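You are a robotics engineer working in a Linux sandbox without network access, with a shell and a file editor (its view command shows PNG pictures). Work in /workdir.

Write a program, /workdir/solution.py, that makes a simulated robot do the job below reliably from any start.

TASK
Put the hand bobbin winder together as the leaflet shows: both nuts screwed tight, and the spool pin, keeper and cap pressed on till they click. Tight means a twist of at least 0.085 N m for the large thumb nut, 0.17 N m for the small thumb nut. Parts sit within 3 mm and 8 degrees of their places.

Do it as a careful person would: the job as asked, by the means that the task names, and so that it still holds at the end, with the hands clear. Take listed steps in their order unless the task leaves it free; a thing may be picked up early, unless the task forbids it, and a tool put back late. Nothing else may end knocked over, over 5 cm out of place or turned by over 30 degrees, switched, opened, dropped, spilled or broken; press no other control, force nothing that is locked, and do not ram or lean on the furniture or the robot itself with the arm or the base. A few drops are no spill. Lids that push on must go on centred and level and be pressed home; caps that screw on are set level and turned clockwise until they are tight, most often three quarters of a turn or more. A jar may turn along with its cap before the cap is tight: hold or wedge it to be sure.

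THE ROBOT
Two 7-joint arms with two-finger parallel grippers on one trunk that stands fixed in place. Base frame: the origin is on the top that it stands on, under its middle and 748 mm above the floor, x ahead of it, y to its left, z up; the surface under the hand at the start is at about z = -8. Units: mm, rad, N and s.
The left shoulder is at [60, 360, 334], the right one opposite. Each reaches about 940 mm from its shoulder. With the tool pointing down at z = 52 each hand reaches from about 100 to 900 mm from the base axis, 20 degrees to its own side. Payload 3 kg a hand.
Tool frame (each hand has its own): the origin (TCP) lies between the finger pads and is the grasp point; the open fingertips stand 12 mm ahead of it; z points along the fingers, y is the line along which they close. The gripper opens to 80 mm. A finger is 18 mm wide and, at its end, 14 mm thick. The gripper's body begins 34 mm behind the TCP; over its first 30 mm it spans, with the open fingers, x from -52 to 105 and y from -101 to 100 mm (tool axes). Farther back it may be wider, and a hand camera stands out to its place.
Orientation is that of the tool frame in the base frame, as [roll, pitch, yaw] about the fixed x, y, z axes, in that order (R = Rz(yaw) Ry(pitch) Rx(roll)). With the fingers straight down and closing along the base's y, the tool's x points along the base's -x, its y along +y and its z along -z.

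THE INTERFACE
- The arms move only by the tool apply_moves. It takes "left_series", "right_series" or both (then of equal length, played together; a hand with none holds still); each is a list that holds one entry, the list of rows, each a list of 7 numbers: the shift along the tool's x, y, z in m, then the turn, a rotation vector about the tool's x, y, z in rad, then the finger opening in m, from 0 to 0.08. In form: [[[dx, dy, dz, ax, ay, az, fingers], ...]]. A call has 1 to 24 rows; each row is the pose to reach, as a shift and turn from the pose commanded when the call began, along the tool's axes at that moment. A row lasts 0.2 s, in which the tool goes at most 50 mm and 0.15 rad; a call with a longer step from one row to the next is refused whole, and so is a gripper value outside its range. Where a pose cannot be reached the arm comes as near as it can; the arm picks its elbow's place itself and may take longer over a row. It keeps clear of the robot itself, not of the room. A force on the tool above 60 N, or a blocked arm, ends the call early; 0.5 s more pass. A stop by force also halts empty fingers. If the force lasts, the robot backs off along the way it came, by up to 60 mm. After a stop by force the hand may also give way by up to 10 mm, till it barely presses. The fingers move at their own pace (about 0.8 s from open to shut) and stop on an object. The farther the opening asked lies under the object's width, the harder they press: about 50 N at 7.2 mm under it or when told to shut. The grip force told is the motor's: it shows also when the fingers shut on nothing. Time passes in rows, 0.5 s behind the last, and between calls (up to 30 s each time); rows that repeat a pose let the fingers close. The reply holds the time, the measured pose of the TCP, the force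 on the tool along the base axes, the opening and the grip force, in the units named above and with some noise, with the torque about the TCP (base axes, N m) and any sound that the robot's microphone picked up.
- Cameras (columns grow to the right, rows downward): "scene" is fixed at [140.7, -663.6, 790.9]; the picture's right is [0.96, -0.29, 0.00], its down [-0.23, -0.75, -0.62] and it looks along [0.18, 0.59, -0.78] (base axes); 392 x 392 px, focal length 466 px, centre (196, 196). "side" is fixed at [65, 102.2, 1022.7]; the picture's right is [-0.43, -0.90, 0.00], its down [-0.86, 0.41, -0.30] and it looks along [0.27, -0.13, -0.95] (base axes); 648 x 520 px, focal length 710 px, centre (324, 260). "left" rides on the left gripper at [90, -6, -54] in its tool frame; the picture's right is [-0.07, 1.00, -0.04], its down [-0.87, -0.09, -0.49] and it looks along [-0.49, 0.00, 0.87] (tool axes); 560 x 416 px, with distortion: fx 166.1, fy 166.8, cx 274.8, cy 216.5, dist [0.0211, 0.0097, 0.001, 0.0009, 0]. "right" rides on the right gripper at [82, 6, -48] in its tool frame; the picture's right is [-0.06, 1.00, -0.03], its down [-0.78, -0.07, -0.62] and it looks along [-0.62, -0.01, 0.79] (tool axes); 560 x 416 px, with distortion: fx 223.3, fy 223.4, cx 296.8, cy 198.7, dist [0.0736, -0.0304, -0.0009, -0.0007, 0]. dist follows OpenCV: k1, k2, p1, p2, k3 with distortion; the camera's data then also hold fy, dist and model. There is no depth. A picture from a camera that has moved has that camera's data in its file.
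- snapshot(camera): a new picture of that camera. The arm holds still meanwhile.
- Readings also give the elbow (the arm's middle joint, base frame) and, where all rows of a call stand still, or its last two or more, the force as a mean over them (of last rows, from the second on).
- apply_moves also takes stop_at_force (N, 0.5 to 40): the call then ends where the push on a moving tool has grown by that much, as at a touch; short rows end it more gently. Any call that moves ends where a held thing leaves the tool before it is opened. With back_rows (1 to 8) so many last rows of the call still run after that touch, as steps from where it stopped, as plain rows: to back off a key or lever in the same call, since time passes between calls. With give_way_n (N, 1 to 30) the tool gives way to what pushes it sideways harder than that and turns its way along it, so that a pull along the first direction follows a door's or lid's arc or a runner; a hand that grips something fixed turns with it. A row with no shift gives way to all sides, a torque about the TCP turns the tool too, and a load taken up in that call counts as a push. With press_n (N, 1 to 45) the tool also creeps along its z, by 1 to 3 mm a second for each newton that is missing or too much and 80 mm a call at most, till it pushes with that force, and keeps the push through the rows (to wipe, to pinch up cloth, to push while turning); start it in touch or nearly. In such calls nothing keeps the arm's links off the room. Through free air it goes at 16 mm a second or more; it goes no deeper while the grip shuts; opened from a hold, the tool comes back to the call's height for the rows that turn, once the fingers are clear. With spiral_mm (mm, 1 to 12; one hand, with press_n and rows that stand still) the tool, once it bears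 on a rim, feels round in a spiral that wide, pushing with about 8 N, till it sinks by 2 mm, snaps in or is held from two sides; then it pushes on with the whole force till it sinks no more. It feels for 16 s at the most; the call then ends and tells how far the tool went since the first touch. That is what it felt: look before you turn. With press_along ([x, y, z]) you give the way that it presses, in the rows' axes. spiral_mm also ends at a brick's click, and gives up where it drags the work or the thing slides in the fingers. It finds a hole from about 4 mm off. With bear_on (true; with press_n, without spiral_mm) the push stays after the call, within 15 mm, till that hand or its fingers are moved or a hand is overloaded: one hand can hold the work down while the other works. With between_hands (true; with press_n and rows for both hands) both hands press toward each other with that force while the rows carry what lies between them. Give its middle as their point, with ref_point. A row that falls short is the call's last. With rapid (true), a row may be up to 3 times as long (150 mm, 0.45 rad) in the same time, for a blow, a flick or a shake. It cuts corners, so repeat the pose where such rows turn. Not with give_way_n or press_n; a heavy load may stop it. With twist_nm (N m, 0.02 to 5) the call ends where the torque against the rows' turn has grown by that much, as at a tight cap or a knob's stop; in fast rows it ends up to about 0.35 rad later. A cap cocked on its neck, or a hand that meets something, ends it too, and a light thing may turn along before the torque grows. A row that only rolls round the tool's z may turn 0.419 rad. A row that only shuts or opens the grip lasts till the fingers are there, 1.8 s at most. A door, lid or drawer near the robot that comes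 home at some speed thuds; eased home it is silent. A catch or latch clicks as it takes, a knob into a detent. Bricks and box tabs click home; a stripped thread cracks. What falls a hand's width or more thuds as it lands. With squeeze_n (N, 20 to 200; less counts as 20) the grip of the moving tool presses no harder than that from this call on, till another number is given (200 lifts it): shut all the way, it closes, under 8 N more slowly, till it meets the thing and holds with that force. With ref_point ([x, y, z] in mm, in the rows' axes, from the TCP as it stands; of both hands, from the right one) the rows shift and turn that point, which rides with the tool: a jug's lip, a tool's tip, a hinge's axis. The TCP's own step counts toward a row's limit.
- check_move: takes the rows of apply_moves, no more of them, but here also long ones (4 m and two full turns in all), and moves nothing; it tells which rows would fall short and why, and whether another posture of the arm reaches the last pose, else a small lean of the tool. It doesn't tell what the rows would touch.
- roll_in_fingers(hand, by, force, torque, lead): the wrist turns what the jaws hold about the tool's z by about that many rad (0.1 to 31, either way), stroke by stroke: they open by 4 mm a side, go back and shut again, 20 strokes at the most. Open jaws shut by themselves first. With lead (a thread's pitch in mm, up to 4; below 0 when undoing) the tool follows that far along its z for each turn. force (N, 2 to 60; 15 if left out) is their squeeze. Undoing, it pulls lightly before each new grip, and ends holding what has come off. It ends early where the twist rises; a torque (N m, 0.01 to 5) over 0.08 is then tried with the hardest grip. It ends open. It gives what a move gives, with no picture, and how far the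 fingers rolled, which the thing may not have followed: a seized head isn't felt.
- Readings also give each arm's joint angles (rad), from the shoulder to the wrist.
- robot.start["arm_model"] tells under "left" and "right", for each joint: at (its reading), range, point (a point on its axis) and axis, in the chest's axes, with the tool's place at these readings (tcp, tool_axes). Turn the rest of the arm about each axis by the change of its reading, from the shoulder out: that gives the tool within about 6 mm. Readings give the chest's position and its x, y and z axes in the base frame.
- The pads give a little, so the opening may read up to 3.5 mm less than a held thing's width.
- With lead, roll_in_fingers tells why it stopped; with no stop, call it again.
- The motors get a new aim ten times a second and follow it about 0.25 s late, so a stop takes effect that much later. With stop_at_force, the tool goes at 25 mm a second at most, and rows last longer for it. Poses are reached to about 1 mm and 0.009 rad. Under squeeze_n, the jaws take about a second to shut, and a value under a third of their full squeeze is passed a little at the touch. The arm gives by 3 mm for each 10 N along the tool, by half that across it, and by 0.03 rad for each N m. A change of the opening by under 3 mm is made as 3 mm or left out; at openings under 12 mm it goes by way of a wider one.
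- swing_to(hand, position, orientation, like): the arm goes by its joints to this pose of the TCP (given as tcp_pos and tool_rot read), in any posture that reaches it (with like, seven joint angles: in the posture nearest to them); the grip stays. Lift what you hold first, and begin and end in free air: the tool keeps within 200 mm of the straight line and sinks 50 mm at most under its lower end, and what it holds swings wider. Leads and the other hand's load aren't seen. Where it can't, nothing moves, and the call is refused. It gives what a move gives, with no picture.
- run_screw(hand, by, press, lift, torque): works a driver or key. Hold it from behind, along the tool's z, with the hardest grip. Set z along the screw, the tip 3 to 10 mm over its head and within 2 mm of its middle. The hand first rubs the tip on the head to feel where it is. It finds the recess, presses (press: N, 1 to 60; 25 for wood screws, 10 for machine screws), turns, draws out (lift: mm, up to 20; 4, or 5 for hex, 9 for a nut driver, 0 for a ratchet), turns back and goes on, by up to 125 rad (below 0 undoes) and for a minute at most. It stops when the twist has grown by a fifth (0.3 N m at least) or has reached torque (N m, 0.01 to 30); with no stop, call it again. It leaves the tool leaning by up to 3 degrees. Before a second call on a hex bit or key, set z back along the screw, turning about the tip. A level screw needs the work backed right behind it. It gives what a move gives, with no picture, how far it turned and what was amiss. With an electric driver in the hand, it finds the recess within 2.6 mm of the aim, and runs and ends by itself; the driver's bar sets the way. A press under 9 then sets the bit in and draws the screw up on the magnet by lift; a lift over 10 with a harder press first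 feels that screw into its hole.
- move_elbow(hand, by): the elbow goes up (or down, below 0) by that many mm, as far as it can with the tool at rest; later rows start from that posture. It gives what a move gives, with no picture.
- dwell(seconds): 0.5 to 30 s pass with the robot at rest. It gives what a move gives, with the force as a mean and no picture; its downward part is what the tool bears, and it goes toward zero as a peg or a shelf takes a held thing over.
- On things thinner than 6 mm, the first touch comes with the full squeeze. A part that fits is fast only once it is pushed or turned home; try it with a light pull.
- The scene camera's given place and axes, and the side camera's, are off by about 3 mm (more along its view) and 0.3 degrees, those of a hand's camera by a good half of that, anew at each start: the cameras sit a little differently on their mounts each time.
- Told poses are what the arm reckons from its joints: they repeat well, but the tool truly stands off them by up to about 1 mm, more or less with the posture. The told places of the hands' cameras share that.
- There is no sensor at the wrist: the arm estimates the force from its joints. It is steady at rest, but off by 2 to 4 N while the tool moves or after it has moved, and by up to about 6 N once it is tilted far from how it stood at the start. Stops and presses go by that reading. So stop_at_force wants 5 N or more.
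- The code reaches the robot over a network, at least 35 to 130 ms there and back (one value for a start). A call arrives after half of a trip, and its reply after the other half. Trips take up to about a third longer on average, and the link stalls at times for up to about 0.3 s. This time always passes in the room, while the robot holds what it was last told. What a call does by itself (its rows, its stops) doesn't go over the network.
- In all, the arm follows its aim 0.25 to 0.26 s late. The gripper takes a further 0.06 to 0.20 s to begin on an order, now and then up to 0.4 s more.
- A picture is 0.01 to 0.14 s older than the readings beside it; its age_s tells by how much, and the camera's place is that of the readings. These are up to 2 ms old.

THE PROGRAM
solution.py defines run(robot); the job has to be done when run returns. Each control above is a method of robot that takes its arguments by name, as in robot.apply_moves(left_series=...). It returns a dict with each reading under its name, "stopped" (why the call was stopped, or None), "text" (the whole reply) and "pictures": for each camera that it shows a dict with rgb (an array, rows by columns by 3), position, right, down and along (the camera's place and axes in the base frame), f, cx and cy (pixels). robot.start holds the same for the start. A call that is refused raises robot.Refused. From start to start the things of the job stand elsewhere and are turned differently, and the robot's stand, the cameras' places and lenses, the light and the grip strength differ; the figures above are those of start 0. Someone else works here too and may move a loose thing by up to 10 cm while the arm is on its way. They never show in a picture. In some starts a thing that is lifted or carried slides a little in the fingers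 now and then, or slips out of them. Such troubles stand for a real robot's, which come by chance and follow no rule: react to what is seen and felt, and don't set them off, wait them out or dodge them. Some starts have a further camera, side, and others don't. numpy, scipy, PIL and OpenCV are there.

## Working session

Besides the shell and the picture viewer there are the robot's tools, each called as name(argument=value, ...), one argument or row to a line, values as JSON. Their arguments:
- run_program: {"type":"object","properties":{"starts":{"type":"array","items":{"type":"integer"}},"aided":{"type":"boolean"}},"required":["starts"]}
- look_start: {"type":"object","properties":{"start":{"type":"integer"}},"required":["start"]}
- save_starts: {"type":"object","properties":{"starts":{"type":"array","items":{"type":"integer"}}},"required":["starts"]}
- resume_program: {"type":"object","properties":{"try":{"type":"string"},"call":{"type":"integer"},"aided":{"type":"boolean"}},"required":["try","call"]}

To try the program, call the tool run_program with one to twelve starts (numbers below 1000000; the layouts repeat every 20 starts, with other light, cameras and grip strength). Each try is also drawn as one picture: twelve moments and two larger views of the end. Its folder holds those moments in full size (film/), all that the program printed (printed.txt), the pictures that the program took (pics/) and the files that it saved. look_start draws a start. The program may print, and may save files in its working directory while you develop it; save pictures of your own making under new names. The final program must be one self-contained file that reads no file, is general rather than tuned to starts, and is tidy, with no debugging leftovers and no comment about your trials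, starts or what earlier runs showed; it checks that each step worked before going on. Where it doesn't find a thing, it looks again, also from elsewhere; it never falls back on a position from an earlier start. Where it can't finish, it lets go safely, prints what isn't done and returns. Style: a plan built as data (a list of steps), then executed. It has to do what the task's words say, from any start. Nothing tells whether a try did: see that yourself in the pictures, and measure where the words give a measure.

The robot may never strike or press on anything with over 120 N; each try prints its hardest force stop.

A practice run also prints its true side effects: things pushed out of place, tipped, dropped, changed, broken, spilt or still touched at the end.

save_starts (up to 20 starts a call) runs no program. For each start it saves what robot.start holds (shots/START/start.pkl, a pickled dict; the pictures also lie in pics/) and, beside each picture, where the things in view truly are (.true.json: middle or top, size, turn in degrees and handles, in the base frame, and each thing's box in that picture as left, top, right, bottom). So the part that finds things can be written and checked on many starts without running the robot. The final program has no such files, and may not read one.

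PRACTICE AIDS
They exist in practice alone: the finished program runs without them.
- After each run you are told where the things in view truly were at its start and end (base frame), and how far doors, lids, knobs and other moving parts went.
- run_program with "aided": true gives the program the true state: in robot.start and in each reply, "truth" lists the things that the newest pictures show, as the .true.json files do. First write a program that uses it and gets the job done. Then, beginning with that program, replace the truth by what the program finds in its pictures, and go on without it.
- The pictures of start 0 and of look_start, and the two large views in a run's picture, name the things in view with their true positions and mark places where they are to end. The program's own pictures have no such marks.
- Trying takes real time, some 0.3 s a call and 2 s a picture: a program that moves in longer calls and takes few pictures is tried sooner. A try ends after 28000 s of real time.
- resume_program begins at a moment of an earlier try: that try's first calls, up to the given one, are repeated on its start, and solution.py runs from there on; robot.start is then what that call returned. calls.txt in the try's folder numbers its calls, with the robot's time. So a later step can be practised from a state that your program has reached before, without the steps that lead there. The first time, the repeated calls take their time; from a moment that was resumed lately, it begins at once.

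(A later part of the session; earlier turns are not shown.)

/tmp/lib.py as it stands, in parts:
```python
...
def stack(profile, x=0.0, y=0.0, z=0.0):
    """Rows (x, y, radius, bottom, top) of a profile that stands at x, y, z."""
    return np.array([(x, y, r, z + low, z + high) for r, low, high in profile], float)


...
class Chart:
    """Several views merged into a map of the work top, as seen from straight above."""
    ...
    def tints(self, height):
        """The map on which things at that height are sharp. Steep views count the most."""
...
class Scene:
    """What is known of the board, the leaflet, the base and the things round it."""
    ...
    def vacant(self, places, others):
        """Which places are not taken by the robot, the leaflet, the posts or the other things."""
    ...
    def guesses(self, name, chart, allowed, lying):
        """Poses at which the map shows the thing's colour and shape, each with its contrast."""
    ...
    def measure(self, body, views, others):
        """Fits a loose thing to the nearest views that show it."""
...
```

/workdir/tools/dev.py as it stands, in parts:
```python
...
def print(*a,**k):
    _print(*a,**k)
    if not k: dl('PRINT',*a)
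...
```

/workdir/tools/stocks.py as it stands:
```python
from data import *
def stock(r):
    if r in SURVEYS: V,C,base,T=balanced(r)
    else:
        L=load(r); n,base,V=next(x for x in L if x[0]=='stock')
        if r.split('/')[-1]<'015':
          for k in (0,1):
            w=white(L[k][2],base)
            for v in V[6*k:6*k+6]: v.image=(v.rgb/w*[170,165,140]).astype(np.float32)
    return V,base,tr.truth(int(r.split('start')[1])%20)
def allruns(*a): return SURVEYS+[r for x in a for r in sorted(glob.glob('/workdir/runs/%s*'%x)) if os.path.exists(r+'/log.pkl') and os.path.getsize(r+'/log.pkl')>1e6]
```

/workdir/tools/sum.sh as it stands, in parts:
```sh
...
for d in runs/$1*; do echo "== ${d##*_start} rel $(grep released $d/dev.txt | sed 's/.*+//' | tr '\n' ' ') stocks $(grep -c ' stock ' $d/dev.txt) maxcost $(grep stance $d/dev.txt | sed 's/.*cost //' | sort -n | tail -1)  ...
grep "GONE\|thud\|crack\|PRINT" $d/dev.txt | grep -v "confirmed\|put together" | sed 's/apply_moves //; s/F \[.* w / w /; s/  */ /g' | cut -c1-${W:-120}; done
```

```bash
cd /workdir && wc -l runs/070_start29[459]/dev.txt && cat dv && grep -n "" runs/070_start294/dev.txt | awk -F'#' '$2+0>=440 && $2+0<=470' | sed 's/apply_moves //; s/  */ /g' | cut -c1-330
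```

```text
  265 runs/070_start294/dev.txt
  309 runs/070_start295/dev.txt
  321 runs/070_start299/dev.txt
  895 total
#!/bin/sh
# dv RUN [from-pattern]: compact dev log
sed -n "/${2:-STEP}/,\$p" /workdir/runs/$1/dev.txt | grep -v "^    \|^  File" | sed 's/apply_moves //; s/  */ /g; s/\[ /[/g; s/, /,/g; s/; the commanded pose is now the measured one//' | cut -c1-${W:-210}
163: 850 #440 right {'squeeze_n': 200.0} [249.5, 285.2, 21.4] F [2.0, -1.4, 0.4] M 0.11 w 23.3 
164: 850 #440 held [ 0.19 -0. 15.61] tilt -0.000
165: 855 #443 right [275.4, 69.7, 140.6] F [1.1, -0.5, -0.3] M 0.01 w 0.0 heard: thud | stopped in row 7 (right hand): the held thing left the tool; the commanded pose is now the measured one
166: 858 #445 PRINT small thumb nut: it slipped out of the fingers
167: 866 #449 swing_to right [359.9, -620.3, 290.0] F [-0.1, -0.9, 0.8] M 0.08 w 31.8 
168: 870 #451 swing_to right [360.5, -620.5, 290.2] F [1.7, -0.6, 1.3] M 0.13 w 31.8 
169: 874 #453 swing_to left [359.9, 620.2, 289.7] F [2.9, 0.6, 1.9] M -0.2 w 79.9 
170: 880 #455 swing_to left [469.7, 80.1, 195.6] F [1.0, 0.9, -0.5] M -0.01 w 79.9 
171: 889 #466 left [555.2, 389.1, 194.0] F [0.8, 0.6, 1.5] M -0.07 w 79.9 the left wrist leant on something, up to 53 N | stopped in row 3 (left hand): the arm was blocked (hand on something outside); the commanded pose is now the measured one
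172: 889 #466 PRINT small thumb nut: the left arm was stopped on its way
173: 895 #470 swing_to left [360.6, 620.5, 290.1] F [2.5, 0.7, 0.8] M -0.31 w 79.9 
```

```bash
cd /workdir && grep -n "" runs/070_start299/dev.txt | awk -F'#' '$2+0>=450 && $2+0<=560' | sed 's/apply_moves //; s/  */ /g' | cut -c1-170
```

```text
184: 839 #451 swing_to right [462.0, 165.1, 140.6] F [-0.1, -0.7, -0.6] M 0.03 w 80.1 
185: 843 #457 follow 68 small thumb nut [463.11 165.26 13.52] GONE
186: 851 #463 follow 69 small thumb nut [463.11 165.26 13.52] [-0.55 1.34 3.89] ax [ 0.06 -0.01 1. ] q 0.49 
187: 851 #463 stance right [463.12 166.52 26.6 ] [-0.3 -0.06 -0.01] cost 4.4
188: 872 #472 right {'squeeze_n': 200.0} [462.9, 166.3, 26.3] F [-2.3, -2.8, 0.4] M 0.17 w 19.8 
189: 872 #472 held [-0.13 0. 15.41] tilt -0.000
190: 873 #473 off aim right [ -1.17 -0.14 -11.4 ] [461.3 166.2 40.2] [-0.3 -0.06 -0.01] [0.85 0.77 0.06 1.72 0.02 0.67 1.18]
191: 875 #474 off aim right [ 0.8 -3.2 6.71] [462.1 163. 147.1] [-0.29 -0.06 0. ] [0.85 0.57 0.06 1.75 0.01 0.85 1.21]
192: 880 #475 right [279.2, 58.8, 153.4] F [-0.3, 2.0, -4.7] M -0.71 w 19.8 heard: thud, thud
193: 880 #475 off aim right [ 1.74 1.22 13.01] [279.2 58.8 153.4] [ 1.79 -0. 0. ] [ 0.63 0.1 0.45 2.48 -0.07 0.58 -0.63]
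194: 887 #478 swing_to right [279.2, 60.0, 286.1] F [-0.5, 0.0, -3.1] M -0.07 w 20.0 
195: 889 #479 right [277.6, 57.2, 115.6] F [-0.6, -1.3, 1.6] M 0.2 w 0.0 stopped in row 6 (right hand): the held thing left the tool; the commanded pose is now the measur
196: 892 #481 PRINT small thumb nut: it slipped out of the fingers
197: 900 #485 swing_to right [360.1, -619.6, 290.3] F [-0.3, -1.3, 2.7] M 0.21 w 29.0 
198: 904 #487 swing_to right [360.3, -620.2, 289.6] F [-0.6, -1.4, 1.8] M 0.19 w 29.0 
199: 908 #489 swing_to left [360.1, 620.3, 289.3] F [0.4, 0.1, 0.5] M 0.07 w 80.1 
200: 914 #491 swing_to left [469.6, 80.3, 195.5] F [1.0, 0.7, -1.5] M -0.11 w 80.1 
201: 930 #509 swing_to left [360.0, 620.1, 290.0] F [-2.2, 0.5, -0.3] M 0.06 w 80.1 
202: 935 #511 swing_to right [360.4, -620.5, 289.4] F [-0.1, -0.8, 0.9] M 0.28 w 80.1 
203: 941 #513 swing_to right [470.1, -80.0, 195.1] F [-1.3, -1.5, 0.5] M 0.01 w 80.1 
204: 954 #527 stock 70 0 of 4 []
205: 972 #528 swing_to right [360.6, -619.9, 289.5] F [-1.0, -1.2, 2.2] M 0.13 w 80.1 
206: 975 #529 swing_to left [359.7, 620.1, 289.9] F [-0.4, 0.7, -0.8] M -0.01 w 80.1 
207: 982 #531 swing_to left [289.7, -1.2, 160.2] F [-0.3, -1.4, -1.7] M 0.02 w 80.1 
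208: 987 #538 fit 71 locate_base base d [-0.76 0.73 -0.44] w [0. 0. 0.94] q 0.06 s 0.9300
209: 987 #538 fit 72 locate_base base d [-2.4 -8.39 -0.2 ] w [ 0. 0. 30.95] q 0.08 s 0.9300
210:1012 #552 swing_to left [359.7, 620.0, 289.6] F [-0.8, -1.3, -0.5] M 0.02 w 80.1 
211:1015 #554 swing_to left [360.3, 620.0, 290.0] F [0.3, -1.2, -0.4] M 0.03 w 80.1 
212:1018 #555 swing_to right [360.7, -619.6, 289.0] F [-0.6, -0.2, 0.9] M 0.18 w 80.1 
213:1024 #557 swing_to right [290.0, -0.7, 160.7] F [-0.5, -0.3, 1.6] M 0.04 w 80.1 
```

```bash
cd /workdir && ls runs/070_start299 runs/070_start299/film; sed -n 445,482p runs/070_start299/calls.txt | cut -c1-200; cat tools/rebuild.py | head -80
```

```text
runs/070_start299:
calls.txt
dev.txt
film
film.png
log.pkl
pics
printed.txt
solution.py

runs/070_start299/film:
00_0s.png
01_48s.png
02_85s.png
03_179s.png
04_257s.png
05_443s.png
06_611s.png
07_882s.png
08_1033s.png
09_1273s.png
10_1486s.png
11_1774s.png
445 827.7 s snapshot
446 828.9 s apply_moves
447 828.9 s snapshot
448 830.7 s apply_moves
449 836.1 s apply_moves
450 837.4 s apply_moves
451 838.9 s swing_to
452 839.9 s apply_moves
453 840.0 s snapshot
454 841.4 s apply_moves
455 841.4 s snapshot
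456 842.6 s apply_moves
457 842.6 s snapshot
458 848.1 s apply_moves
459 848.1 s snapshot
460 849.5 s apply_moves
461 849.6 s snapshot
462 850.8 s apply_moves
463 850.8 s snapshot
464 857.9 s apply_moves
465 859.1 s apply_moves
466 861.0 s apply_moves
467 862.9 s apply_moves
468 864.7 s apply_moves
469 866.5 s apply_moves
470 868.3 s apply_moves
471 870.1 s apply_moves
472 871.9 s apply_moves
473 873.4 s apply_moves
474 874.9 s apply_moves
475 879.5 s apply_moves
476 881.6 s apply_moves
477 886.0 s apply_moves
478 887.4 s swing_to
479 888.9 s apply_moves
480 890.0 s apply_moves
481 891.6 s apply_moves
482 892.3 s apply_moves
from stocks import *
def rebuild(r,nsteps,last=-1):
    """scene as at the first stock, then with nsteps mounted and the stock views number `last`"""
    L=load(r); S=[i for i,e in enumerate(L.E) if e[0]=='stock']
    n,base,V=L[S[0]]; sc=Scene(base,V); sc.take_stock(V,[s.part for s in PLAN]+['holder']*2); sc.note_fixtures()
    sc.mounted=PLAN[:nsteps]
    n,sc.base,V=L[S[last]]; sc.take_stock(V,[s.part for s in PLAN[nsteps:]])
    return sc,V,L
class FakeRobot:
    def __init__(s,k): s.start=tr.start(k%20)
def hands(k): R=FakeRobot(k); return [Hand(R,'left'),Hand(R,'right')]
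```

```bash
cd /workdir && ls runs/070_start299/pics | grep png | awk -F_ '$1>=445 && $1<=470' | head -30; ls runs/070_start299/pics | grep png | wc -l; ls runs/070_start299/pics | head -5; sed -n 170,186p runs/070_start299/dev.txt | cut -c1-200; grep " stock " runs/070_start299/dev.txt | head -1 | cut -c1-900
```

```text
450_left.png
452_left.png
458_right.png
460_right.png
462_right.png
282
000_left.json
000_left.png
000_right.json
000_right.png
000_scene.json
 775 #416   follow 63 tension spring [ 436.61 -394.49   13.09] [-1.44 -0.49 -0.78] ax [0. 0. 1.] q 0.66 
 775 #416   stance right [ 435.17 -394.99   19.85] [ 0.69 -0.    0.  ] cost 2.6
 791 #423     apply_moves right {'squeeze_n': 20} [435.3, -395.6, 20.1] F [-0.9, -1.3, 0.6] M 0.11 w 13.2 
 791 #423   held [-0.32  0.   15.04] tilt -0.002
 800 #427     swing_to right  [238.9, 30.9, 140.2] F [0.1, -2.0, 0.3] M -0.1 w 13.2 
 803 #431   fit 64 locate_base base d [ 1.83 -0.21  1.64] w [0.   0.   1.67] q 0.78 s 0.9296
 803 #431   sight_load 65 [-0.01 -0.01  3.51]
 820 #439     apply_moves right  [291.6, 0.3, 61.9] F [-1.6, -0.8, 2.4] M -0.01 w 13.2 stopped by force
 820 #439   lowered [-81.23 -32.79  39.61] rest 44.6 [ 2.59 -0.    0.  ]
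 822 #440   released +20
 828 #444     swing_to right  [239.0, 30.1, 125.3] F [0.7, -1.4, 1.2] M 0.12 w 80.1 
 829 #447   fit 66 locate_base base d [-0.04 -0.29 -0.04] w [0. 0. 0.] q 0.83 s 0.9302
 829 #447   fit 67 <genexpr> tension spring d [-0.58  0.44 -1.17] w [0. 0. 0.] q 0.51 
 829 #447 STEP small thumb nut
 839 #451     swing_to right  [462.0, 165.1, 140.6] F [-0.1, -0.7, -0.6] M 0.03 w 80.1 
 843 #457   follow 68 small thumb nut [463.11 165.26  13.52] GONE
 851 #463   follow 69 small thumb nut [463.11 165.26  13.52] [-0.55  1.34  3.89] ax [ 0.06 -0.01  1.  ] q 0.49 
  94 #64 stock 2 13 of 14 [('nk wheel', 404, -311, 20), ('m bobbin', 333, 261, 11), ('pool cap', 319, -458, 14), ('n keeper', 400, 260, 12), ('humb nut', 463, 165, 14), ('ge spool', 476, 13, 35), ('ion disc', 365, 162, 18), ('ion disc', 369, 227, 18), ('humb nut', 440, -454, 12), ('pool pin', 486, 167, 16, 'L'), (' spindle', 479, -99, 37), ('n spring', 437, -394, 13), ('holder', 361, 97, 14)]
```

View /workdir/runs/070_start299/film.png

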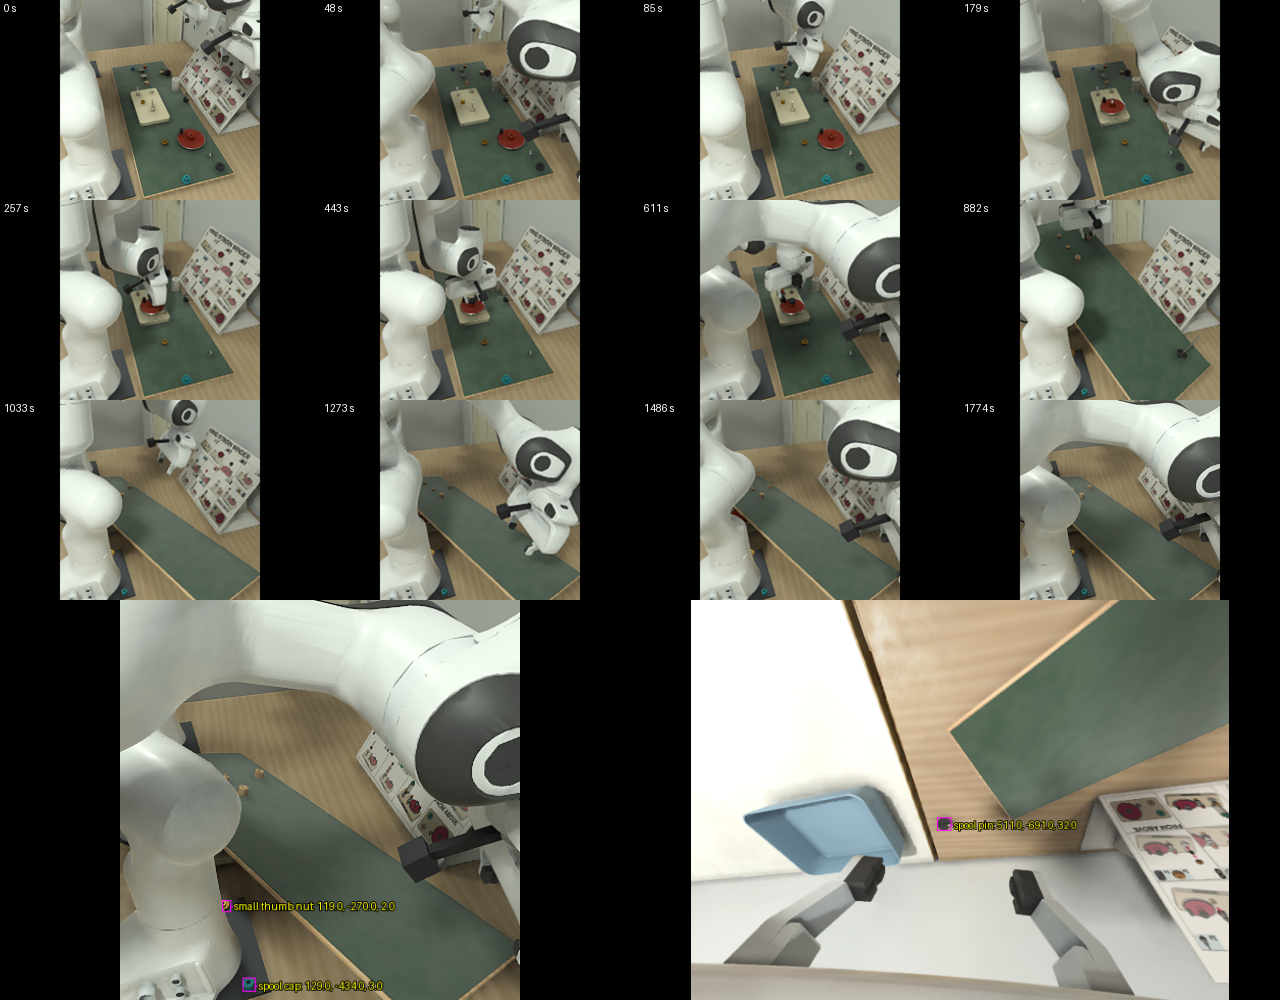

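```bash
cd /workdir && cat src/d_scene.py; cat tools/stocks.py
```

```text
# --------------------------------------------------------------------------- the work place

def skin(body, spacing=5.0):
    """Points on the tops and sides of a body's cylinders."""
    points = []
    for x, y, r, low, high in body.rows[body.rows[:, 4] > body.rows[:, 3]]:
        rings = [(r, z) for z in np.arange(high, low, -2 * spacing)]
        for radius, z in rings + [(inner, high) for inner in np.arange(r - 2 * spacing, 0, -2 * spacing)]:
            angle = np.linspace(0, 2 * np.pi, int(2 * np.pi * radius / spacing) + 4, endpoint=False)
            points.append(np.c_[x + radius * np.cos(angle), y + radius * np.sin(angle), np.full_like(angle, z)])
    return body.world(np.vstack(points))


def crank(angles):
    """Rows for the wheel's handle at these angles."""
    return np.array([(CRANK_ARM * np.cos(a), CRANK_ARM * np.sin(a), CRANK_RADIUS, 12, CRANK_TOP) for a in angles])


def with_handle(wheel, chart):
    """The wheel with its handle, which stands where the wheel looks the least red."""
    handles = crank(np.arange(0, 2 * np.pi, 0.07))
    cells = np.round((wheel.world(handles[:, [0, 1, 4]])[:, :2] - chart.grid[0, 0]) / chart.PITCH)
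    cells = np.clip(cells.astype(int), 0, np.array(chart.covered.shape) - 1)
    red = cv2.blur(chart.tints(wheel.at(CRANK_TOP - 20)[2]) @ (1, 0, 1), (4, 4))
    return replace(wheel, rows=np.vstack([wheel.rows, handles[red[tuple(cells.T)].argmin()]]))


def propped(body):
    """Poses in which a thing that was taken for upright leans to one side or another."""
    lean, face = PROPPED[body.name], LOOKS[body.name][0][1]
    lowest = min(low * np.cos(lean) - r * np.sin(lean) for r, low, _ in PROFILES[body.name])
    for heading in np.linspace(0, 2 * np.pi, int(6 + 14 * lean), endpoint=False):
        rot = turn([lean * np.cos(heading), lean * np.sin(heading), 0])
        yield replace(body, pos=body.pos - body.scale * np.r_[face * rot[:2, 2], lowest], rot=rot)


def slid(body):
    """Poses along a lying thing's axis, where one of its rims is easily taken for another."""
    return [replace(body, pos=body.at(along) + rise * UP) for along, rise in lattice((0, -8, 8), (0, -4, 4))]


def lying_pose(name, ground=np.zeros_like):
    """The height of a lying part's middle, and how its axis dips toward its top.

    ground tells the height under the points so far along it from the middle.
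    """
    along, radius = np.vstack([lattice(np.linspace(low, high, 9) - HEIGHT[name] / 2, [r])
                               for r, low, high in PROFILES[name]]).T
    floor = ground(along)
    return min(((floor + radius * np.cos(dip) + along * np.sin(dip)).max(), dip) for dip in np.arange(-0.5, 0.5, 0.01))


def ribbing(spring, view):
    """How strongly the brightness ripples along a spring's axis, as it should from coil to coil."""
    x, y, _ = spring.local(view.pos)
    angle, height = np.meshgrid(np.arctan2(y, x) + np.linspace(-0.8, 0.8, 9), np.arange(2.5, 14.6, 0.75))
    side = spring.world(np.stack([7 * np.cos(angle), 7 * np.sin(angle), height], -1))
    grey = view.sample(view.project(side)).mean((1, 2)) + 1
    return np.median(abs(grey[4:] - 2 * grey[2:-2] + grey[:-4])) / grey.mean()


ROBOT = Body("robot", np.zeros(3), np.eye(3), 1.0,
             np.array([(60, 360, 108, 0, 330), (60, -360, 108, 0, 330), (0, 0, 90, 0, 330)], float))
ROBOT_SKIN = skin(ROBOT, 15)


class Scene:
    """What is known of the board, the leaflet, the base and the things round it."""

    def __init__(self, base, views):
        self.base, self.level, self.scale = base, base.pos[2], base.scale
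        self.loose, self.fixtures, self.mounted, self.shunned = [], [], [], []
        chart = Chart(views)
        tints = chart.tints(self.level)
        ring = abs((abs(base.flat(chart.grid)) - PLATE_HALF).max(-1) - 28) < 12
        green = likeness(cv2.blur(tints, (3, 3)), np.median(tints[ring], 0), BOARD_SPREAD) > 0.15
        green = cv2.morphologyEx(green.astype(np.uint8), cv2.MORPH_OPEN, np.ones((5, 5)))
        rims = cv2.findContours(green, cv2.RETR_EXTERNAL, cv2.CHAIN_APPROX_NONE)[0]
        if not rims:
            raise Trouble("the board was not found")
        rim = max(rims, key=cv2.contourArea)[:, 0]
        middle, size, degrees = cv2.minAreaRect(chart.grid[rim[:, 1], rim[:, 0]].astype(np.float32))
        self.board = Body("board", [*middle, self.level], turn([0, 0, np.radians(degrees)]), 1.0, ())
        self.board_half = np.array(size) / 2 + 4.5
        self.leaflet = self.find_leaflet(chart)

    def find_leaflet(self, chart):
        """A frame at the middle of the leaflet's lower edge, with y away from the robot."""
        table = self.level - BOARD_THICKNESS
        paper = cv2.morphologyEx(likeness(chart.tints(table + 5), *PAPER_TINT), cv2.MORPH_CLOSE, np.ones((5, 5)))
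        beyond = ~self.on_board(chart.grid) & self.on_board(chart.grid - (220, 0))
        strips = chart.matches(paper, lambda u, v: (abs(u) < LEAFLET_HALF) & (abs(v) < 12),
                               np.arange(-0.3, 0.31, 0.02) - np.pi / 2, 3, beyond)
        _, place, heading = min((strip for strip in strips if strip[0] >= 0.75 * strips[0][0]),
                                key=lambda strip: np.linalg.norm(strip[1] - self.board.pos[:2]))
        rot = turn([0, 0, heading])
        return Body("leaflet", [*place, table] - 12 * rot[:, 1], rot, 1.0, ())

    def on_board(self, places):
        return (abs(self.board.flat(places)) < self.board_half).all(-1)

    def ground(self, places):
        """The height of the table, the board or the base plate at these places."""
        on_plate = (abs(self.base.flat(places)) < PLATE_HALF).all(-1)
        return self.level + self.scale * np.where(on_plate, PLATE_TOP, -BOARD_THICKNESS * ~self.on_board(places))

    def levels(self, place):
        """The heights that a thing may stand at: near an edge there are two."""
        return set(self.ground(place[:2] + lattice((-7, 7), (-7, 7))))

    def posts(self, without=None):
        return [replace(self.base, name=name, pos=self.base.world([*place, 0]), rows=stack(profile))
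                for name, (place, profile) in POSTS.items() if name != without]

    def seat(self, step):
        """The step's part as it sits when it is home."""
        return Body(step.part, self.base.world([*POSTS[step.post][0], step.seat]), np.eye(3), self.scale)

    def assembly(self, without=None):
        return [self.seat(step) for step in self.mounted if step is not without]

    def vacant(self, places, others):
        """Which places are not taken by the robot, the leaflet, the posts or the other things."""
        behind = self.leaflet.flat(places)
        free = (abs(behind[..., 0]) > LEAFLET_HALF + 0.25 * behind[..., 1]) | (behind[..., 1] < 0)
        for x, y, r, _, _ in ROBOT.rows:
            free &= (abs(places - (x, y)) > r + 15).any(-1)
        for other in others + self.posts() + self.assembly():
            for _, _, r, low, high in other.rows[~other.rows[:, :2].any(1)]:
                for z in np.arange(low, high, 8) if other.lying else [low]:
                    free &= np.linalg.norm(places - other.at(z)[:2], axis=-1) > r + 6
        return free

    def laid(self, name, place, heading):
        """A part that lies on its side with its middle over a place, maybe across an edge."""
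        rot = turn([0, 0, heading])
        height, dip = lying_pose(name, lambda along: self.ground(place + np.outer(along, self.scale * rot[:2, 0]))
                                 / self.scale)
        rot = rot @ turn([0, np.pi / 2 + dip, 0])
        return Body(name, np.r_[place, 0] + self.scale * (height * UP - HEIGHT[name] / 2 * rot[:, 2]), rot, self.scale)

    def guesses(self, name, chart, allowed, lying):
        """Poses at which the map shows the thing's colour and shape, each with its contrast."""
        (radius, face), *look = LOOKS[name]
        scale, ground, half = self.scale, self.ground(chart.grid), HEIGHT[name] / 2
        if not lying:
            for stand in (0, PEG_HEIGHT) if name == "tension disc" else (0,):
                values = likeness(chart.tints(ground + (stand + face) * scale), *look)
                for contrast, place, _ in chart.matches(values, lambda u, v: np.hypot(u, v) < radius * scale,
                                                        count=3, allowed=allowed):
                    for level in self.levels(place):
                        yield contrast, Body(name, [*place, level + stand * scale], np.eye(3), scale)
            return

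        def side(u, v):
            return np.any([(abs(v) < r * scale) & (abs(u / scale + half - (low + high) / 2) < (high - low) / 2)
                           for r, low, high in PROFILES[name]], 0)

        values = likeness(chart.tints(ground + scale * lying_pose(name)[0]), *look)
        for contrast, place, heading in chart.matches(values, side, np.arange(0, 2 * np.pi, 0.13), 3, allowed):
            for flip in (0, np.pi):
                yield contrast, self.laid(name, place, heading + flip)

    def measure(self, body, views, others):
        """Fits a loose thing to the nearest views that show it."""
        views = sorted((view for view in views if view.sees(np.array([body.middle, body.top])).any()),
                       key=lambda view: np.linalg.norm(view.pos - body.middle))[:4]
        others = others + self.assembly()
        if body.lying and body.name in SQUAT:
            return fit(body, views, (3, 3, 0.3), (0.01, 0.01, 0.15), others=others)
        if body.lean > 0.05:
            large = body.name in LONG and any(np.linalg.norm(view.pos - body.middle) < 190 for view in views)
            reaches = (14, 10) * large + (7, 5, 3, 2, 1.5)
            return fit(body, views, (3, 3, 5), (0.1, 0.1, 0.1), reaches=reaches, others=others)
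        reaches = (9, 6, 4, 2.5, 1.5) if RADIUS[body.name] > 19 else (4, 2.5, 1.5)
        return fit(body, views, (3, 3, 4 if body.name in SHAFTS else 0.6), reaches=reaches, others=others)

    def best_fit(self, guesses, views, others):
        return best_of(self.measure(guess, views, others) for guess in guesses)

    def measure_closely(self, body, views, others):
        """Fits a thing from several guesses round its place. Only now it shows for sure whether a squat one lies."""
        if body.lean > 0.05 and not (body.lying and body.name in SQUAT):
            return self.best_fit(slid(body), views, others)
        name, place = body.name, body.middle[:2]
        levels = self.levels(place) if body.lying else self.levels(place) | {body.pos[2]}
        found, share = self.best_fit([replace(body, pos=[*place + offset, level], rot=np.eye(3)) for level in levels
                                      for offset in [(0, 0), *lattice((-2.5, 2.5), (-2.5, 2.5))]], views, others)
        if share < 0.6 and name in PROPPED:
            leaning = self.best_fit(propped(found if body.lying else body), views, others)
            if leaning[1] > max(share + 0.15, 0.55):
                found, share = leaning
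        if name in SQUAT and (body.lying or share < 0.8):
            guesses = [self.laid(name, place, heading) for heading in np.linspace(0, 2 * np.pi, 15, endpoint=False)]
            fits = [self.measure(guess, views, others) for guess in guesses + [body] * bool(body.lying)]
            if best_of(fits)[1] > share + 0.1 * (share > 0.6 and not body.lying):
                coiled = views[-2:] if name == "tension spring" else []
                return max(fits, key=lambda result: result[1] + sum(ribbing(result[0], view) for view in coiled))
        return found, share

    def find(self, name, chart, others):
        """The thing of that name which the chart shows apart from the others, or None."""
        def rate(contrast, body, share):
            plain = share > 0.72 or share > (0.3 if name in SQUAT else 0.45) and contrast * share > 0.14
            if plain and contrast * share > rated[-1][0] and self.vacant(body.middle[:2], taken):
                rated.append((contrast * share, share, body))

        taken = others if name == "tension disc" else others + self.fixtures
        allowed = self.vacant(chart.grid, taken) & chart.covered
        rated = [(0.04, 0.0, None)]
        for lying in (False, True) if name in LONG + SQUAT else (False,):
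            for contrast, guess in self.guesses(name, chart, allowed, lying):
                contrast *= 1.0 if lying == (name == "spool pin") else 0.75
                if contrast > rated[-1][0]:
                    rate(contrast, *self.best_fit(slid(guess)[::3] if lying and name in SHAFTS else [guess],
                                                  chart.views, others))
        _, share, body = rated[-1]
        if share < 0.62 and name in PROPPED:
            for contrast, guess in self.guesses(name, chart, allowed, False):
                leaning = self.best_fit(propped(guess), chart.views, others) if contrast > 0.1 else (None, 0.0)
                if leaning[1] > max(share + 0.08, 0.55):
                    body, share = leaning
        return with_handle(body, chart) if body and name == "crank wheel" else body

    def take_stock(self, views, names):
        """Finds these things in views of the whole work top; those still at their places are kept."""
        chart, names = Chart(views), sorted(names, key=list(LOOKS).index)
        self.loose = [body for body in self.loose if self.measure(body, views, [])[1] > 0.5]
        for name in names:
            missing = names.count(name) > sum(body.name == name for body in self.loose)
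            body = missing and self.find(name, chart, self.loose)
            if body:
                self.loose.append(body)

    def note_fixtures(self):
        """The empty holders and the pegs under the discs belong to the board."""
        self.fixtures = [Body("holder", [*body.pos[:2], self.level], np.eye(3), self.scale) for body in self.loose
                         if body.name == "holder" or body.name == "tension disc" and body.pos[2] > self.level + 5]
        self.loose = [body for body in self.loose if body.name != "holder"]

    def follow(self, body, views, reach):
        """Finds a known thing again near its last place. Returns it, or None if it is gone."""
        others = [other for other in self.loose if other is not body]
        found, share = self.measure_closely(body, views, others)
        sure = share > (0.68 if found.lying and not body.lying else 0.55)
        if not sure or body.name == "crank wheel":
            reach += max(RADIUS[body.name], HEIGHT[body.name] / 2)
            chart = Chart(views, body.middle[:2] - reach, body.middle[:2] + reach)
            spotted = self.find(body.name, chart, others)
            if spotted and spotted.name in SQUAT:
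                spotted = self.measure_closely(spotted, views, others)[0]
            found = spotted or (found if sure else None)
        self.loose = others + [found] * bool(found)
        return found

    def follow_neighbours(self, part, views):
        """Updates the things round a part; one that the views don't show stays where it was."""
        for body in list(self.loose):
            near = body is not part and np.linalg.norm(body.middle - part.middle) < 170
            if near and sum(view.sees(body.middle) for view in views) > 1:
                if self.measure(body, views, [part])[1] < 0.3 and not self.follow(body, views, 110):
                    self.loose.append(body)

    def obstacles(self, without=None, post=None):
        """Points on all that a hand could hit, but for one loose thing or what is on one post."""
        bodies = [body for body in self.loose if body is not without]
        bodies += self.fixtures + self.posts(without=post)
        for step in self.mounted:
            if step.post != post:
                bodies.append(self.seat(step))
                if step.part == "crank wheel":
                    bodies.append(replace(bodies[-1], rows=crank(np.arange(0, 2 * np.pi, 0.26))))
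        plate = lattice(*[np.linspace(-half, half, int(half / 5)) for half in PLATE_HALF], [PLATE_TOP])
        sheet = lattice(np.linspace(-LEAFLET_HALF, LEAFLET_HALF, 29), np.arange(0, 200, 14.0),
                        np.linspace(0, LEAFLET_HEIGHT, 21))
        sheet = sheet[(sheet[:, 1] == 0) | (abs(sheet[:, 0]) == LEAFLET_HALF)]
        sheet[:, 1] += sheet[:, 2] * np.tan(LEAFLET_LEAN)
        return np.vstack([*map(skin, bodies), self.base.world(plate), self.leaflet.world(sheet[sheet[:, 1] < 200])])


from data import *
def stock(r):
    if r in SURVEYS: V,C,base,T=balanced(r)
    else:
        L=load(r); n,base,V=next(x for x in L if x[0]=='stock')
        if r.split('/')[-1]<'015':
          for k in (0,1):
            w=white(L[k][2],base)
            for v in V[6*k:6*k+6]: v.image=(v.rgb/w*[170,165,140]).astype(np.float32)
    return V,base,tr.truth(int(r.split('start')[1])%20)
def allruns(*a): return SURVEYS+[r for x in a for r in sorted(glob.glob('/workdir/runs/%s*'%x)) if os.path.exists(r+'/log.pkl') and os.path.getsize(r+'/log.pkl')>1e6]
```

```bash
cd /workdir && cat src/c_search.py; sed -n 1,200p src/a_kit.py
```

```text
# --------------------------------------------------------------------------- searching

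def likeness(tints, mean, spread):
    """From 0 to 1. It counts little if a strong colour comes out stronger still."""
    off = (tints - mean) / spread
    off = np.where((np.abs(mean) > (0.4, 0.4, np.inf)) & (off * mean > 0), off / 4, off)
    return np.exp(-0.5 * (off ** 2).sum(-1)).astype(np.float32)


def tint(rgb):
    red, green, blue = np.moveaxis(np.log(rgb + 8), -1, 0)
    return np.stack([red - green, blue - green, (red + green + blue) / 3], -1)


class Chart:
    """Several views merged into a map of the work top, as seen from straight above."""
    PITCH = 2.0

    def __init__(self, views, low=(130, -620), high=(700, 620)):
        self.views = views
        self.grid = np.stack(np.meshgrid(*map(np.arange, low, high, [self.PITCH] * 2), indexing="ij"), -1)
        coarse = np.pad(self.grid[2::4, 2::4], ((0, 0), (0, 0), (0, 1)), constant_values=15)
        seen = sum(view.sees(coarse) for view in views).astype(np.uint8)
        seen = cv2.erode(cv2.dilate(seen, None, iterations=2), None, iterations=4)
        self.covered = cv2.resize(seen, self.grid.shape[1::-1]) >= 2

    def tints(self, height):
        """The map on which things at that height are sharp. Steep views count the most."""
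        points = np.dstack([self.grid, np.broadcast_to(height, self.grid.shape[:2])])
        coarse = points[2::4, 2::4]
        total, weights = 0.0, 1e-9
        for view in self.views:
            weight = cv2.erode(view.sees(coarse) * unit(view.pos - coarse)[..., 2] ** 8, None)
            weight = cv2.resize(weight, points.shape[1::-1])[..., None]
            total, weights = total + weight * tint(view.sample(view.project(points))), weights + weight
        return total / weights

    def matches(self, values, shape, headings=(0.0,), count=1, allowed=True):
        """Where a flat shape stands out best on a map: a list of (contrast, place, heading).

        shape(u, v) tells which points lie inside, with u along its heading.
        """
        x, y = np.mgrid[-120:121, -120:121] * self.PITCH
        contrasts = []
        for heading in headings:
            cos, sin = np.cos(heading), np.sin(heading)
            inside = shape(x * cos + y * sin, y * cos - x * sin).astype(np.float32)
            around = cv2.dilate(inside, cv2.getStructuringElement(cv2.MORPH_ELLIPSE, (9, 9))) - inside
            cut = np.argwhere(around + around[::-1, ::-1]).min()
            kernel = (inside / inside.sum() - around / around.sum())[cut:-cut, cut:-cut]
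            contrasts.append(cv2.filter2D(values.astype(np.float32), -1, kernel))
        best, which = np.max(contrasts, 0), np.argmax(contrasts, 0)
        peaks = np.argwhere((best >= cv2.dilate(best, np.ones((13, 13)))) & allowed)
        peaks = peaks[np.argsort(-best[tuple(peaks.T)])[:count]]
        return [(best[i, j], self.grid[i, j], headings[which[i, j]]) for i, j in peaks]


def find_base(views):
    """The base, as the bright plate whose rim and posts fit best; None if it isn't in view."""
    chart = Chart(views, (130, -400), (620, 400))
    brightness = chart.tints(PLATE_TOP)[..., 2]
    brightness[brightness < 1] = np.median(brightness[brightness >= 1])
    rows = np.vstack([stack(profile, *place) for place, profile in POSTS.values()])
    spots = chart.matches(brightness, lambda u, v: (abs(u) < PLATE_HALF[0]) & (abs(v) < PLATE_HALF[1]),
                          np.arange(0, np.pi, 0.07), count=2)
    fits = [fit(Body("base", [*place, 0], turn([0, 0, heading + flip]), 0.97, rows), views,
                (8, 8, 12), (0, 0, 0.1), 4, (10, 6, 4, 2.5, 1.5))
            for _, place, heading in spots for flip in (0, np.pi)]
    base, share = best_of(fits)
    return base if share > 0.5 else None


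"""Puts the hand bobbin winder together. Units: mm, rad, N, s."""
import re
from contextlib import suppress
from dataclasses import dataclass, replace
from itertools import islice, product

import cv2
import numpy as np
from scipy.optimize import least_squares
from scipy.spatial.distance import cdist
from scipy.spatial.transform import Rotation

# --------------------------------------------------------------------------- the kit
# Shapes are stacks of upright cylinders (radius, bottom, top) at nominal size; one of no
# height is a ring drawn on a face, such as the mouth of a bore. The scale is measured.

PROFILES = {
    "crank wheel": [(54.6, 1, 11.8), (13, 11.8, 30), (4.2, 30, 30), (50.9, 11.8, 11.8)],
    "large thumb nut": [(14.65, 2.5, 14), (4.2, 14, 14)],
    "drive spindle": [(3, 0, 15.3), (13, 15.3, 24.6), (9, 24.6, 45.7), (3, 45.7, 66)],
    "long-arm bobbin": [(12.4, 0.2, 1.2), (11.6, 1.2, 10.2), (12.4, 10.2, 11.2), (4.1, 11.2, 11.2)],
    "bobbin keeper": [(3.1, 0.8, 0.8), (8, 0.8, 14.3)],
    "tension disc": [(17, 1, 4.9), (4.2, 4.9, 4.9)],
    "tension spring": [(7.2, 1.5, 15.6), (5.6, 15.6, 15.6)],
    "small thumb nut": [(12.55, 4, 14), (3.2, 14, 14)],
    "spool pin": [(3.9, 0, 13), (18.7, 13, 22.7), (3, 22.7, 98.5)],
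    "large spool": [(20, 0.5, 62), (3.9, 62, 62)],
    "spool cap": [(16, 1.5, 3), (8.9, 3, 17), (3.1, 17, 17)],
    "holder": [(11, 0.5, 18.5), (4, 18.5, 18.5)],
}
HEIGHT = {name: max(top for _, _, top in rows) for name, rows in PROFILES.items()}
RADIUS = {name: max(r for r, _, _ in rows) for name, rows in PROFILES.items()}
SHAFTS = ("drive spindle", "spool pin")
LONG = (*SHAFTS, "large spool")  # long enough for two hands
# These can lie on their side, too.
SQUAT = ("spool cap", "bobbin keeper", "tension spring", "long-arm bobbin", "large thumb nut", "small thumb nut")
# How far a part leans when it is propped up: the pin on its own stub, a flat part on an edge.
PROPPED = {"spool pin": 0.7, "crank wheel": 0.22, "tension disc": 0.25, "long-arm bobbin": 0.25,
           "large thumb nut": 0.25, "small thumb nut": 0.25, "spool cap": 0.25}

# Tints are (log red/green, log blue/green, log brightness), as mean and spread, once the
# camera is balanced on the base plate. A face is the radius and height of what shows from above.
PLATE_COLOUR = (170, 165, 140)
BOARD_SPREAD = 0.1, 0.12, 0.45
PAPER_TINT = (0.0, -0.05, 5.15), (0.06, 0.06, 0.45)
LOOKS = {
    "crank wheel": ((51, 12), (0.85, -0.1, 4.4), (0.3, 0.45, 0.5)),
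    "long-arm bobbin": ((12, 11), (-0.63, 0.49, 4.6), (0.3, 0.2, 0.5)),
    "spool cap": ((16, 6), (-0.85, 0.02, 4.4), (0.3, 0.2, 0.5)),
    "bobbin keeper": ((8, 14), (0.59, -0.9, 4.65), (0.2, 0.7, 0.5)),
    "small thumb nut": ((12.5, 14), (0.21, -1.1, 4.5), (0.13, 0.45, 0.5)),
    "large spool": ((20, 62), (0.0, -0.08, 5.4), (0.07, 0.08, 0.4)),
    "tension disc": ((17, 5), (-0.02, -0.03, 5.05), (0.07, 0.07, 0.45)),
    "large thumb nut": ((14.5, 14), (-0.03, 0.0, 4.15), (0.08, 0.08, 0.4)),
    "spool pin": ((18, 22), (-0.03, -0.01, 4.1), (0.1, 0.1, 1.2)),
    "drive spindle": ((10, 42), (-0.02, -0.02, 4.5), (0.08, 0.08, 0.7)),
    "tension spring": ((7.5, 13), (-0.05, -0.02, 4.4), (0.1, 0.1, 0.9)),
    "holder": ((11, 18), (0.18, -0.35, 5.0), (0.1, 0.2, 0.4)),
}

# The base, in its own frame: x along it toward the wheel, z up from the board.
PLATE_HALF, PLATE_CORNER, PLATE_TOP = (119.7, 65.8), 14.5, 21.0
POSTS = {
    "axle": ((50.0, 4.1), [(11.85, PLATE_TOP, 34.6), (3.9, 34.6, 77.0)]),
    "bush": ((-12.15, -24.95), [(8.65, PLATE_TOP, 35.6), (3.85, 35.6, 35.6)]),
    "stud": ((-80.0, -33.85), [(8.85, PLATE_TOP, 34.6), (2.9, 34.6, 72.7)]),
    "socket": ((-85.0, 34.05), [(10.75, PLATE_TOP, 34.8), (3.95, 34.8, 34.8)]),
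}
CRANK_ARM, CRANK_RADIUS, CRANK_TOP = 43.0, 6.5, 37.0
BOARD_THICKNESS, PEG_HEIGHT = 10.0, 12.0
LEAFLET_HALF, LEAFLET_HEIGHT, LEAFLET_LEAN = 210.0, 268.0, 0.48

UP = np.array([0.0, 0.0, 1.0])


class Trouble(Exception):
    """A step did not go as it should."""


def unit(v):
    return v / np.maximum(np.linalg.norm(v, axis=-1, keepdims=True), 1e-9)


def turn(vector):
    return Rotation.from_rotvec(vector).as_matrix()


def wrap(angle):
    return (angle + np.pi) % (2 * np.pi) - np.pi


def lattice(*axes):
    return np.stack(np.meshgrid(*axes, indexing="ij"), -1).reshape(-1, len(axes))


def stack(profile, x=0.0, y=0.0, z=0.0):
    """Rows (x, y, radius, bottom, top) of a profile that stands at x, y, z."""
    return np.array([(x, y, r, z + low, z + high) for r, low, high in profile], float)


def outer_radius(name, low, high):
    """A part's largest radius between two heights."""
    return max(r for r, bottom, top in PROFILES[name] if bottom < high and top > low)


@dataclass(eq=False)
class Body:
    """A shape at a pose: its foot's place, its axes and its scale."""
    name: str
    pos: np.ndarray
    rot: np.ndarray
    scale: float
    rows: np.ndarray = None

    def __post_init__(self):
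        self.pos = np.array(self.pos, float)
        if self.rows is None:
            self.rows = stack(PROFILES[self.name])

    def world(self, points):
        return self.scale * np.asarray(points, float) @ self.rot.T + self.pos

    def local(self, points):
        return (np.asarray(points, float) - self.pos) @ self.rot / self.scale

    def flat(self, places):
        """Places on the work top in the frame of an upright body."""
        return (places[..., :2] - self.pos[:2]) @ self.rot[:2, :2] / self.scale

    def at(self, height):
        return self.world([0, 0, height])

    @property
    def axis(self):
        return self.rot[:, 2]

    @property
    def middle(self):
        return self.at(HEIGHT[self.name] / 2)

    @property
    def top(self):
        return self.at(HEIGHT[self.name])

    @property
    def lying(self):
        return self.lean > 0.8

    @property
    def lean(self):
        return np.arccos(np.clip(self.axis[2], -1, 1))

    def moved(self, pos, rot):
        """The body, given in a frame at that pose, in the frame's parent."""
        return replace(self, pos=pos + rot @ self.pos, rot=rot @ self.rot)

    def seen_from(self, pos, rot):
        return self.moved(-pos @ rot, rot.T)
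```

View /workdir/runs/070_start299/pics/462_right.png

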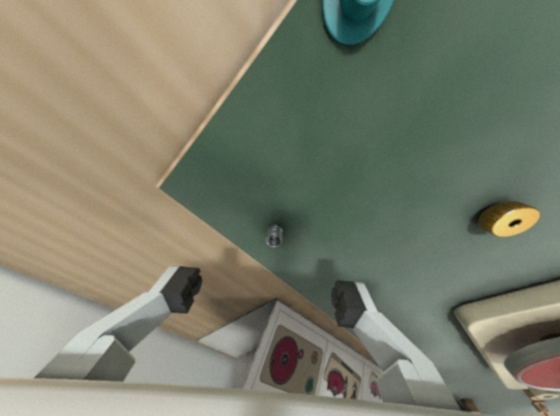

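```bash
cd /workdir && cat tools/data.py | head -70; ./py <<'E'
from rebuild import *
V,base,T=stock('/workdir/runs/070_start299')
for k,v in (T.items() if isinstance(T,dict) else []): print(k,v)
sc=Scene(base,V); ch=Chart(V)
name='small thumb nut'
allowed=sc.vacant(ch.grid,[])&ch.covered
for c,g in sc.guesses(name,ch,allowed,False):
    b,s=sc.measure(g,V,[]); 
    i,j=np.round((g.pos[:2]-ch.grid[0,0])/2).astype(int)
    t=ch.tints(sc.level+13)[i-4:i+5,j-4:j+5].reshape(-1,3)
    print(round(c,3),g.pos.round(0),b.pos.round(0),round(s,2),np.median(t,0).round(2))
t=ch.tints(sc.level+13)
rg,bg,l=np.moveaxis(t,-1,0); g=l-(rg+bg)/3
im=np.clip(np.exp(np.stack([g+rg,g,g+bg],-1))-8,0,255).astype(np.uint8)
from PIL import Image
Image.fromarray(cv2.resize(im[::-1,::-1],None,fx=2,fy=2)).save('v/a.png')
E
```

```text
import sys,glob,pickle,os,time
sys.path[:0]=['/tmp','/workdir/tools']
os.system('cat /workdir/src/[a-y]_*.py > /tmp/lib_%d.py && mv /tmp/lib_%d.py /tmp/lib.py'%(os.getpid(),os.getpid()))
sys.dont_write_bytecode=True
from lib import *
import lib,tr
np.set_printoptions(precision=2,suppress=True,linewidth=170)
def mkview(d):
    if d['rgb'].ndim<3: d['rgb']=cv2.imdecode(d['rgb'],1)
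    pic=dict(rgb=d['rgb'],f=d['focal'][0],fy=d['focal'][1],cx=d['centre'][0],cy=d['centre'][1],dist=d['dist'],position=d['told'][0],right=d['told'][1][:,0],down=d['told'][1][:,1],along=d['told'][1][:,2])
    v=View(pic,d['tcp'],d['tool'],d['opening'],np.zeros(6),d.get('gain',1.0)); v.pos,v.axes=d['pos'],d['axes']; v.load=d.get('load') and mkbody(d['load']); return v
def mkbody(b): return Body(b['name'],b['pos'],b['rot'],b['scale'],b['rows'])
class load:
    def __init__(s,r):
        if '/' not in r: r='/workdir/runs/'+r
        f=open(r+'/log.pkl','rb'); s.E=[]
        while 1:
            try: e=pickle.load(f)
            except Exception: break
            s.E+=e if isinstance(e,list) else [e]
    def __len__(s): return len(s.E)
    def __getitem__(s,i):
        n,b,V=s.E[i]; return n,mkbody(b),[mkview(dict(v)) for v in V]
SURVEYS=sorted(glob.glob('/workdir/runs/009_*')+glob.glob('/workdir/runs/010_*'))
def survey(r):
    L=load(r); return L[0][2]+L[2][2],L[1][2]+L[3][2],L[1][1],pickle.load(open(r+'/truth.pkl','rb'))
def sheet(ims,n,f='/workdir/v/a.png'):
    ims=list(ims)
    while len(ims)%n: ims.append(ims[0]*0)
    cv2.imwrite(f,np.vstack([np.hstack(ims[i:i+n]) for i in range(0,len(ims),n)])[:,:,::-1])
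def crop(v,p,half,size=80):
    q=v.project(np.array(p,float)); k=size/(2*half*v.focal[0]/np.linalg.norm(p-v.pos))
    M=np.array([[k,0,size/2-k*q[0]],[0,k,size/2-k*q[1]]]); return cv2.warpAffine(v.rgb,M,(size,size),flags=cv2.INTER_CUBIC)[::-1,::-1].copy()
def overlay(v,P,pad=15,size=300):
    q=v.project(P); lo=q.min(0)-pad; hi=q.max(0)+pad; k=size/(hi-lo).max(); m=(lo+hi)/2
    M=np.array([[k,0,size/2-k*m[0]],[0,k,size/2-k*m[1]]])
    im=cv2.warpAffine(v.rgb,M,(size,size),flags=cv2.INTER_CUBIC); im=(255*(im/255.)**0.75).astype(np.uint8)
    for p in q*k+M[:,2]: im[min(size-1,int(round(p[1]))),min(size-1,int(round(p[0])))]=(0,255,0)
    return im[::-1,::-1].copy()
def show(b,v,size=300,others=()):
    P=outline(b,v,others)[0]
    return overlay(v,b.world(P),size=size) if len(P)>1 else np.zeros((size,size,3),np.uint8)
def white(C,base):
    P=base.world([(x,y,21) for x in range(-100,101,20) for y in (-55,-10,15,55)])
    return np.median(np.vstack([v.sample(v.project(P)[None])[0][v.sees(P)] for v in C]),0)
def balanced(r):
    V,C,base,T=survey(r)
    for k in (0,6):
        w=white(C[k:k+6],base)
        for v in V[k:k+6]+C[k:k+6]: v.image=(v.image/w*[170,165,140]).astype(np.float32)
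    return V,C,base,T
0.433 [ 308. -296.    5.] [ 306. -296.    6.] 0.53 [ 0.23 -0.61  4.67]
0.101 [462. 166.   5.] [464. 165.   5.] 0.55 [ 0.13 -0.24  4.71]
0.1 [360.  98.   5.] [360.  98.   6.] 0.48 [ 0.13 -0.24  4.82]
```

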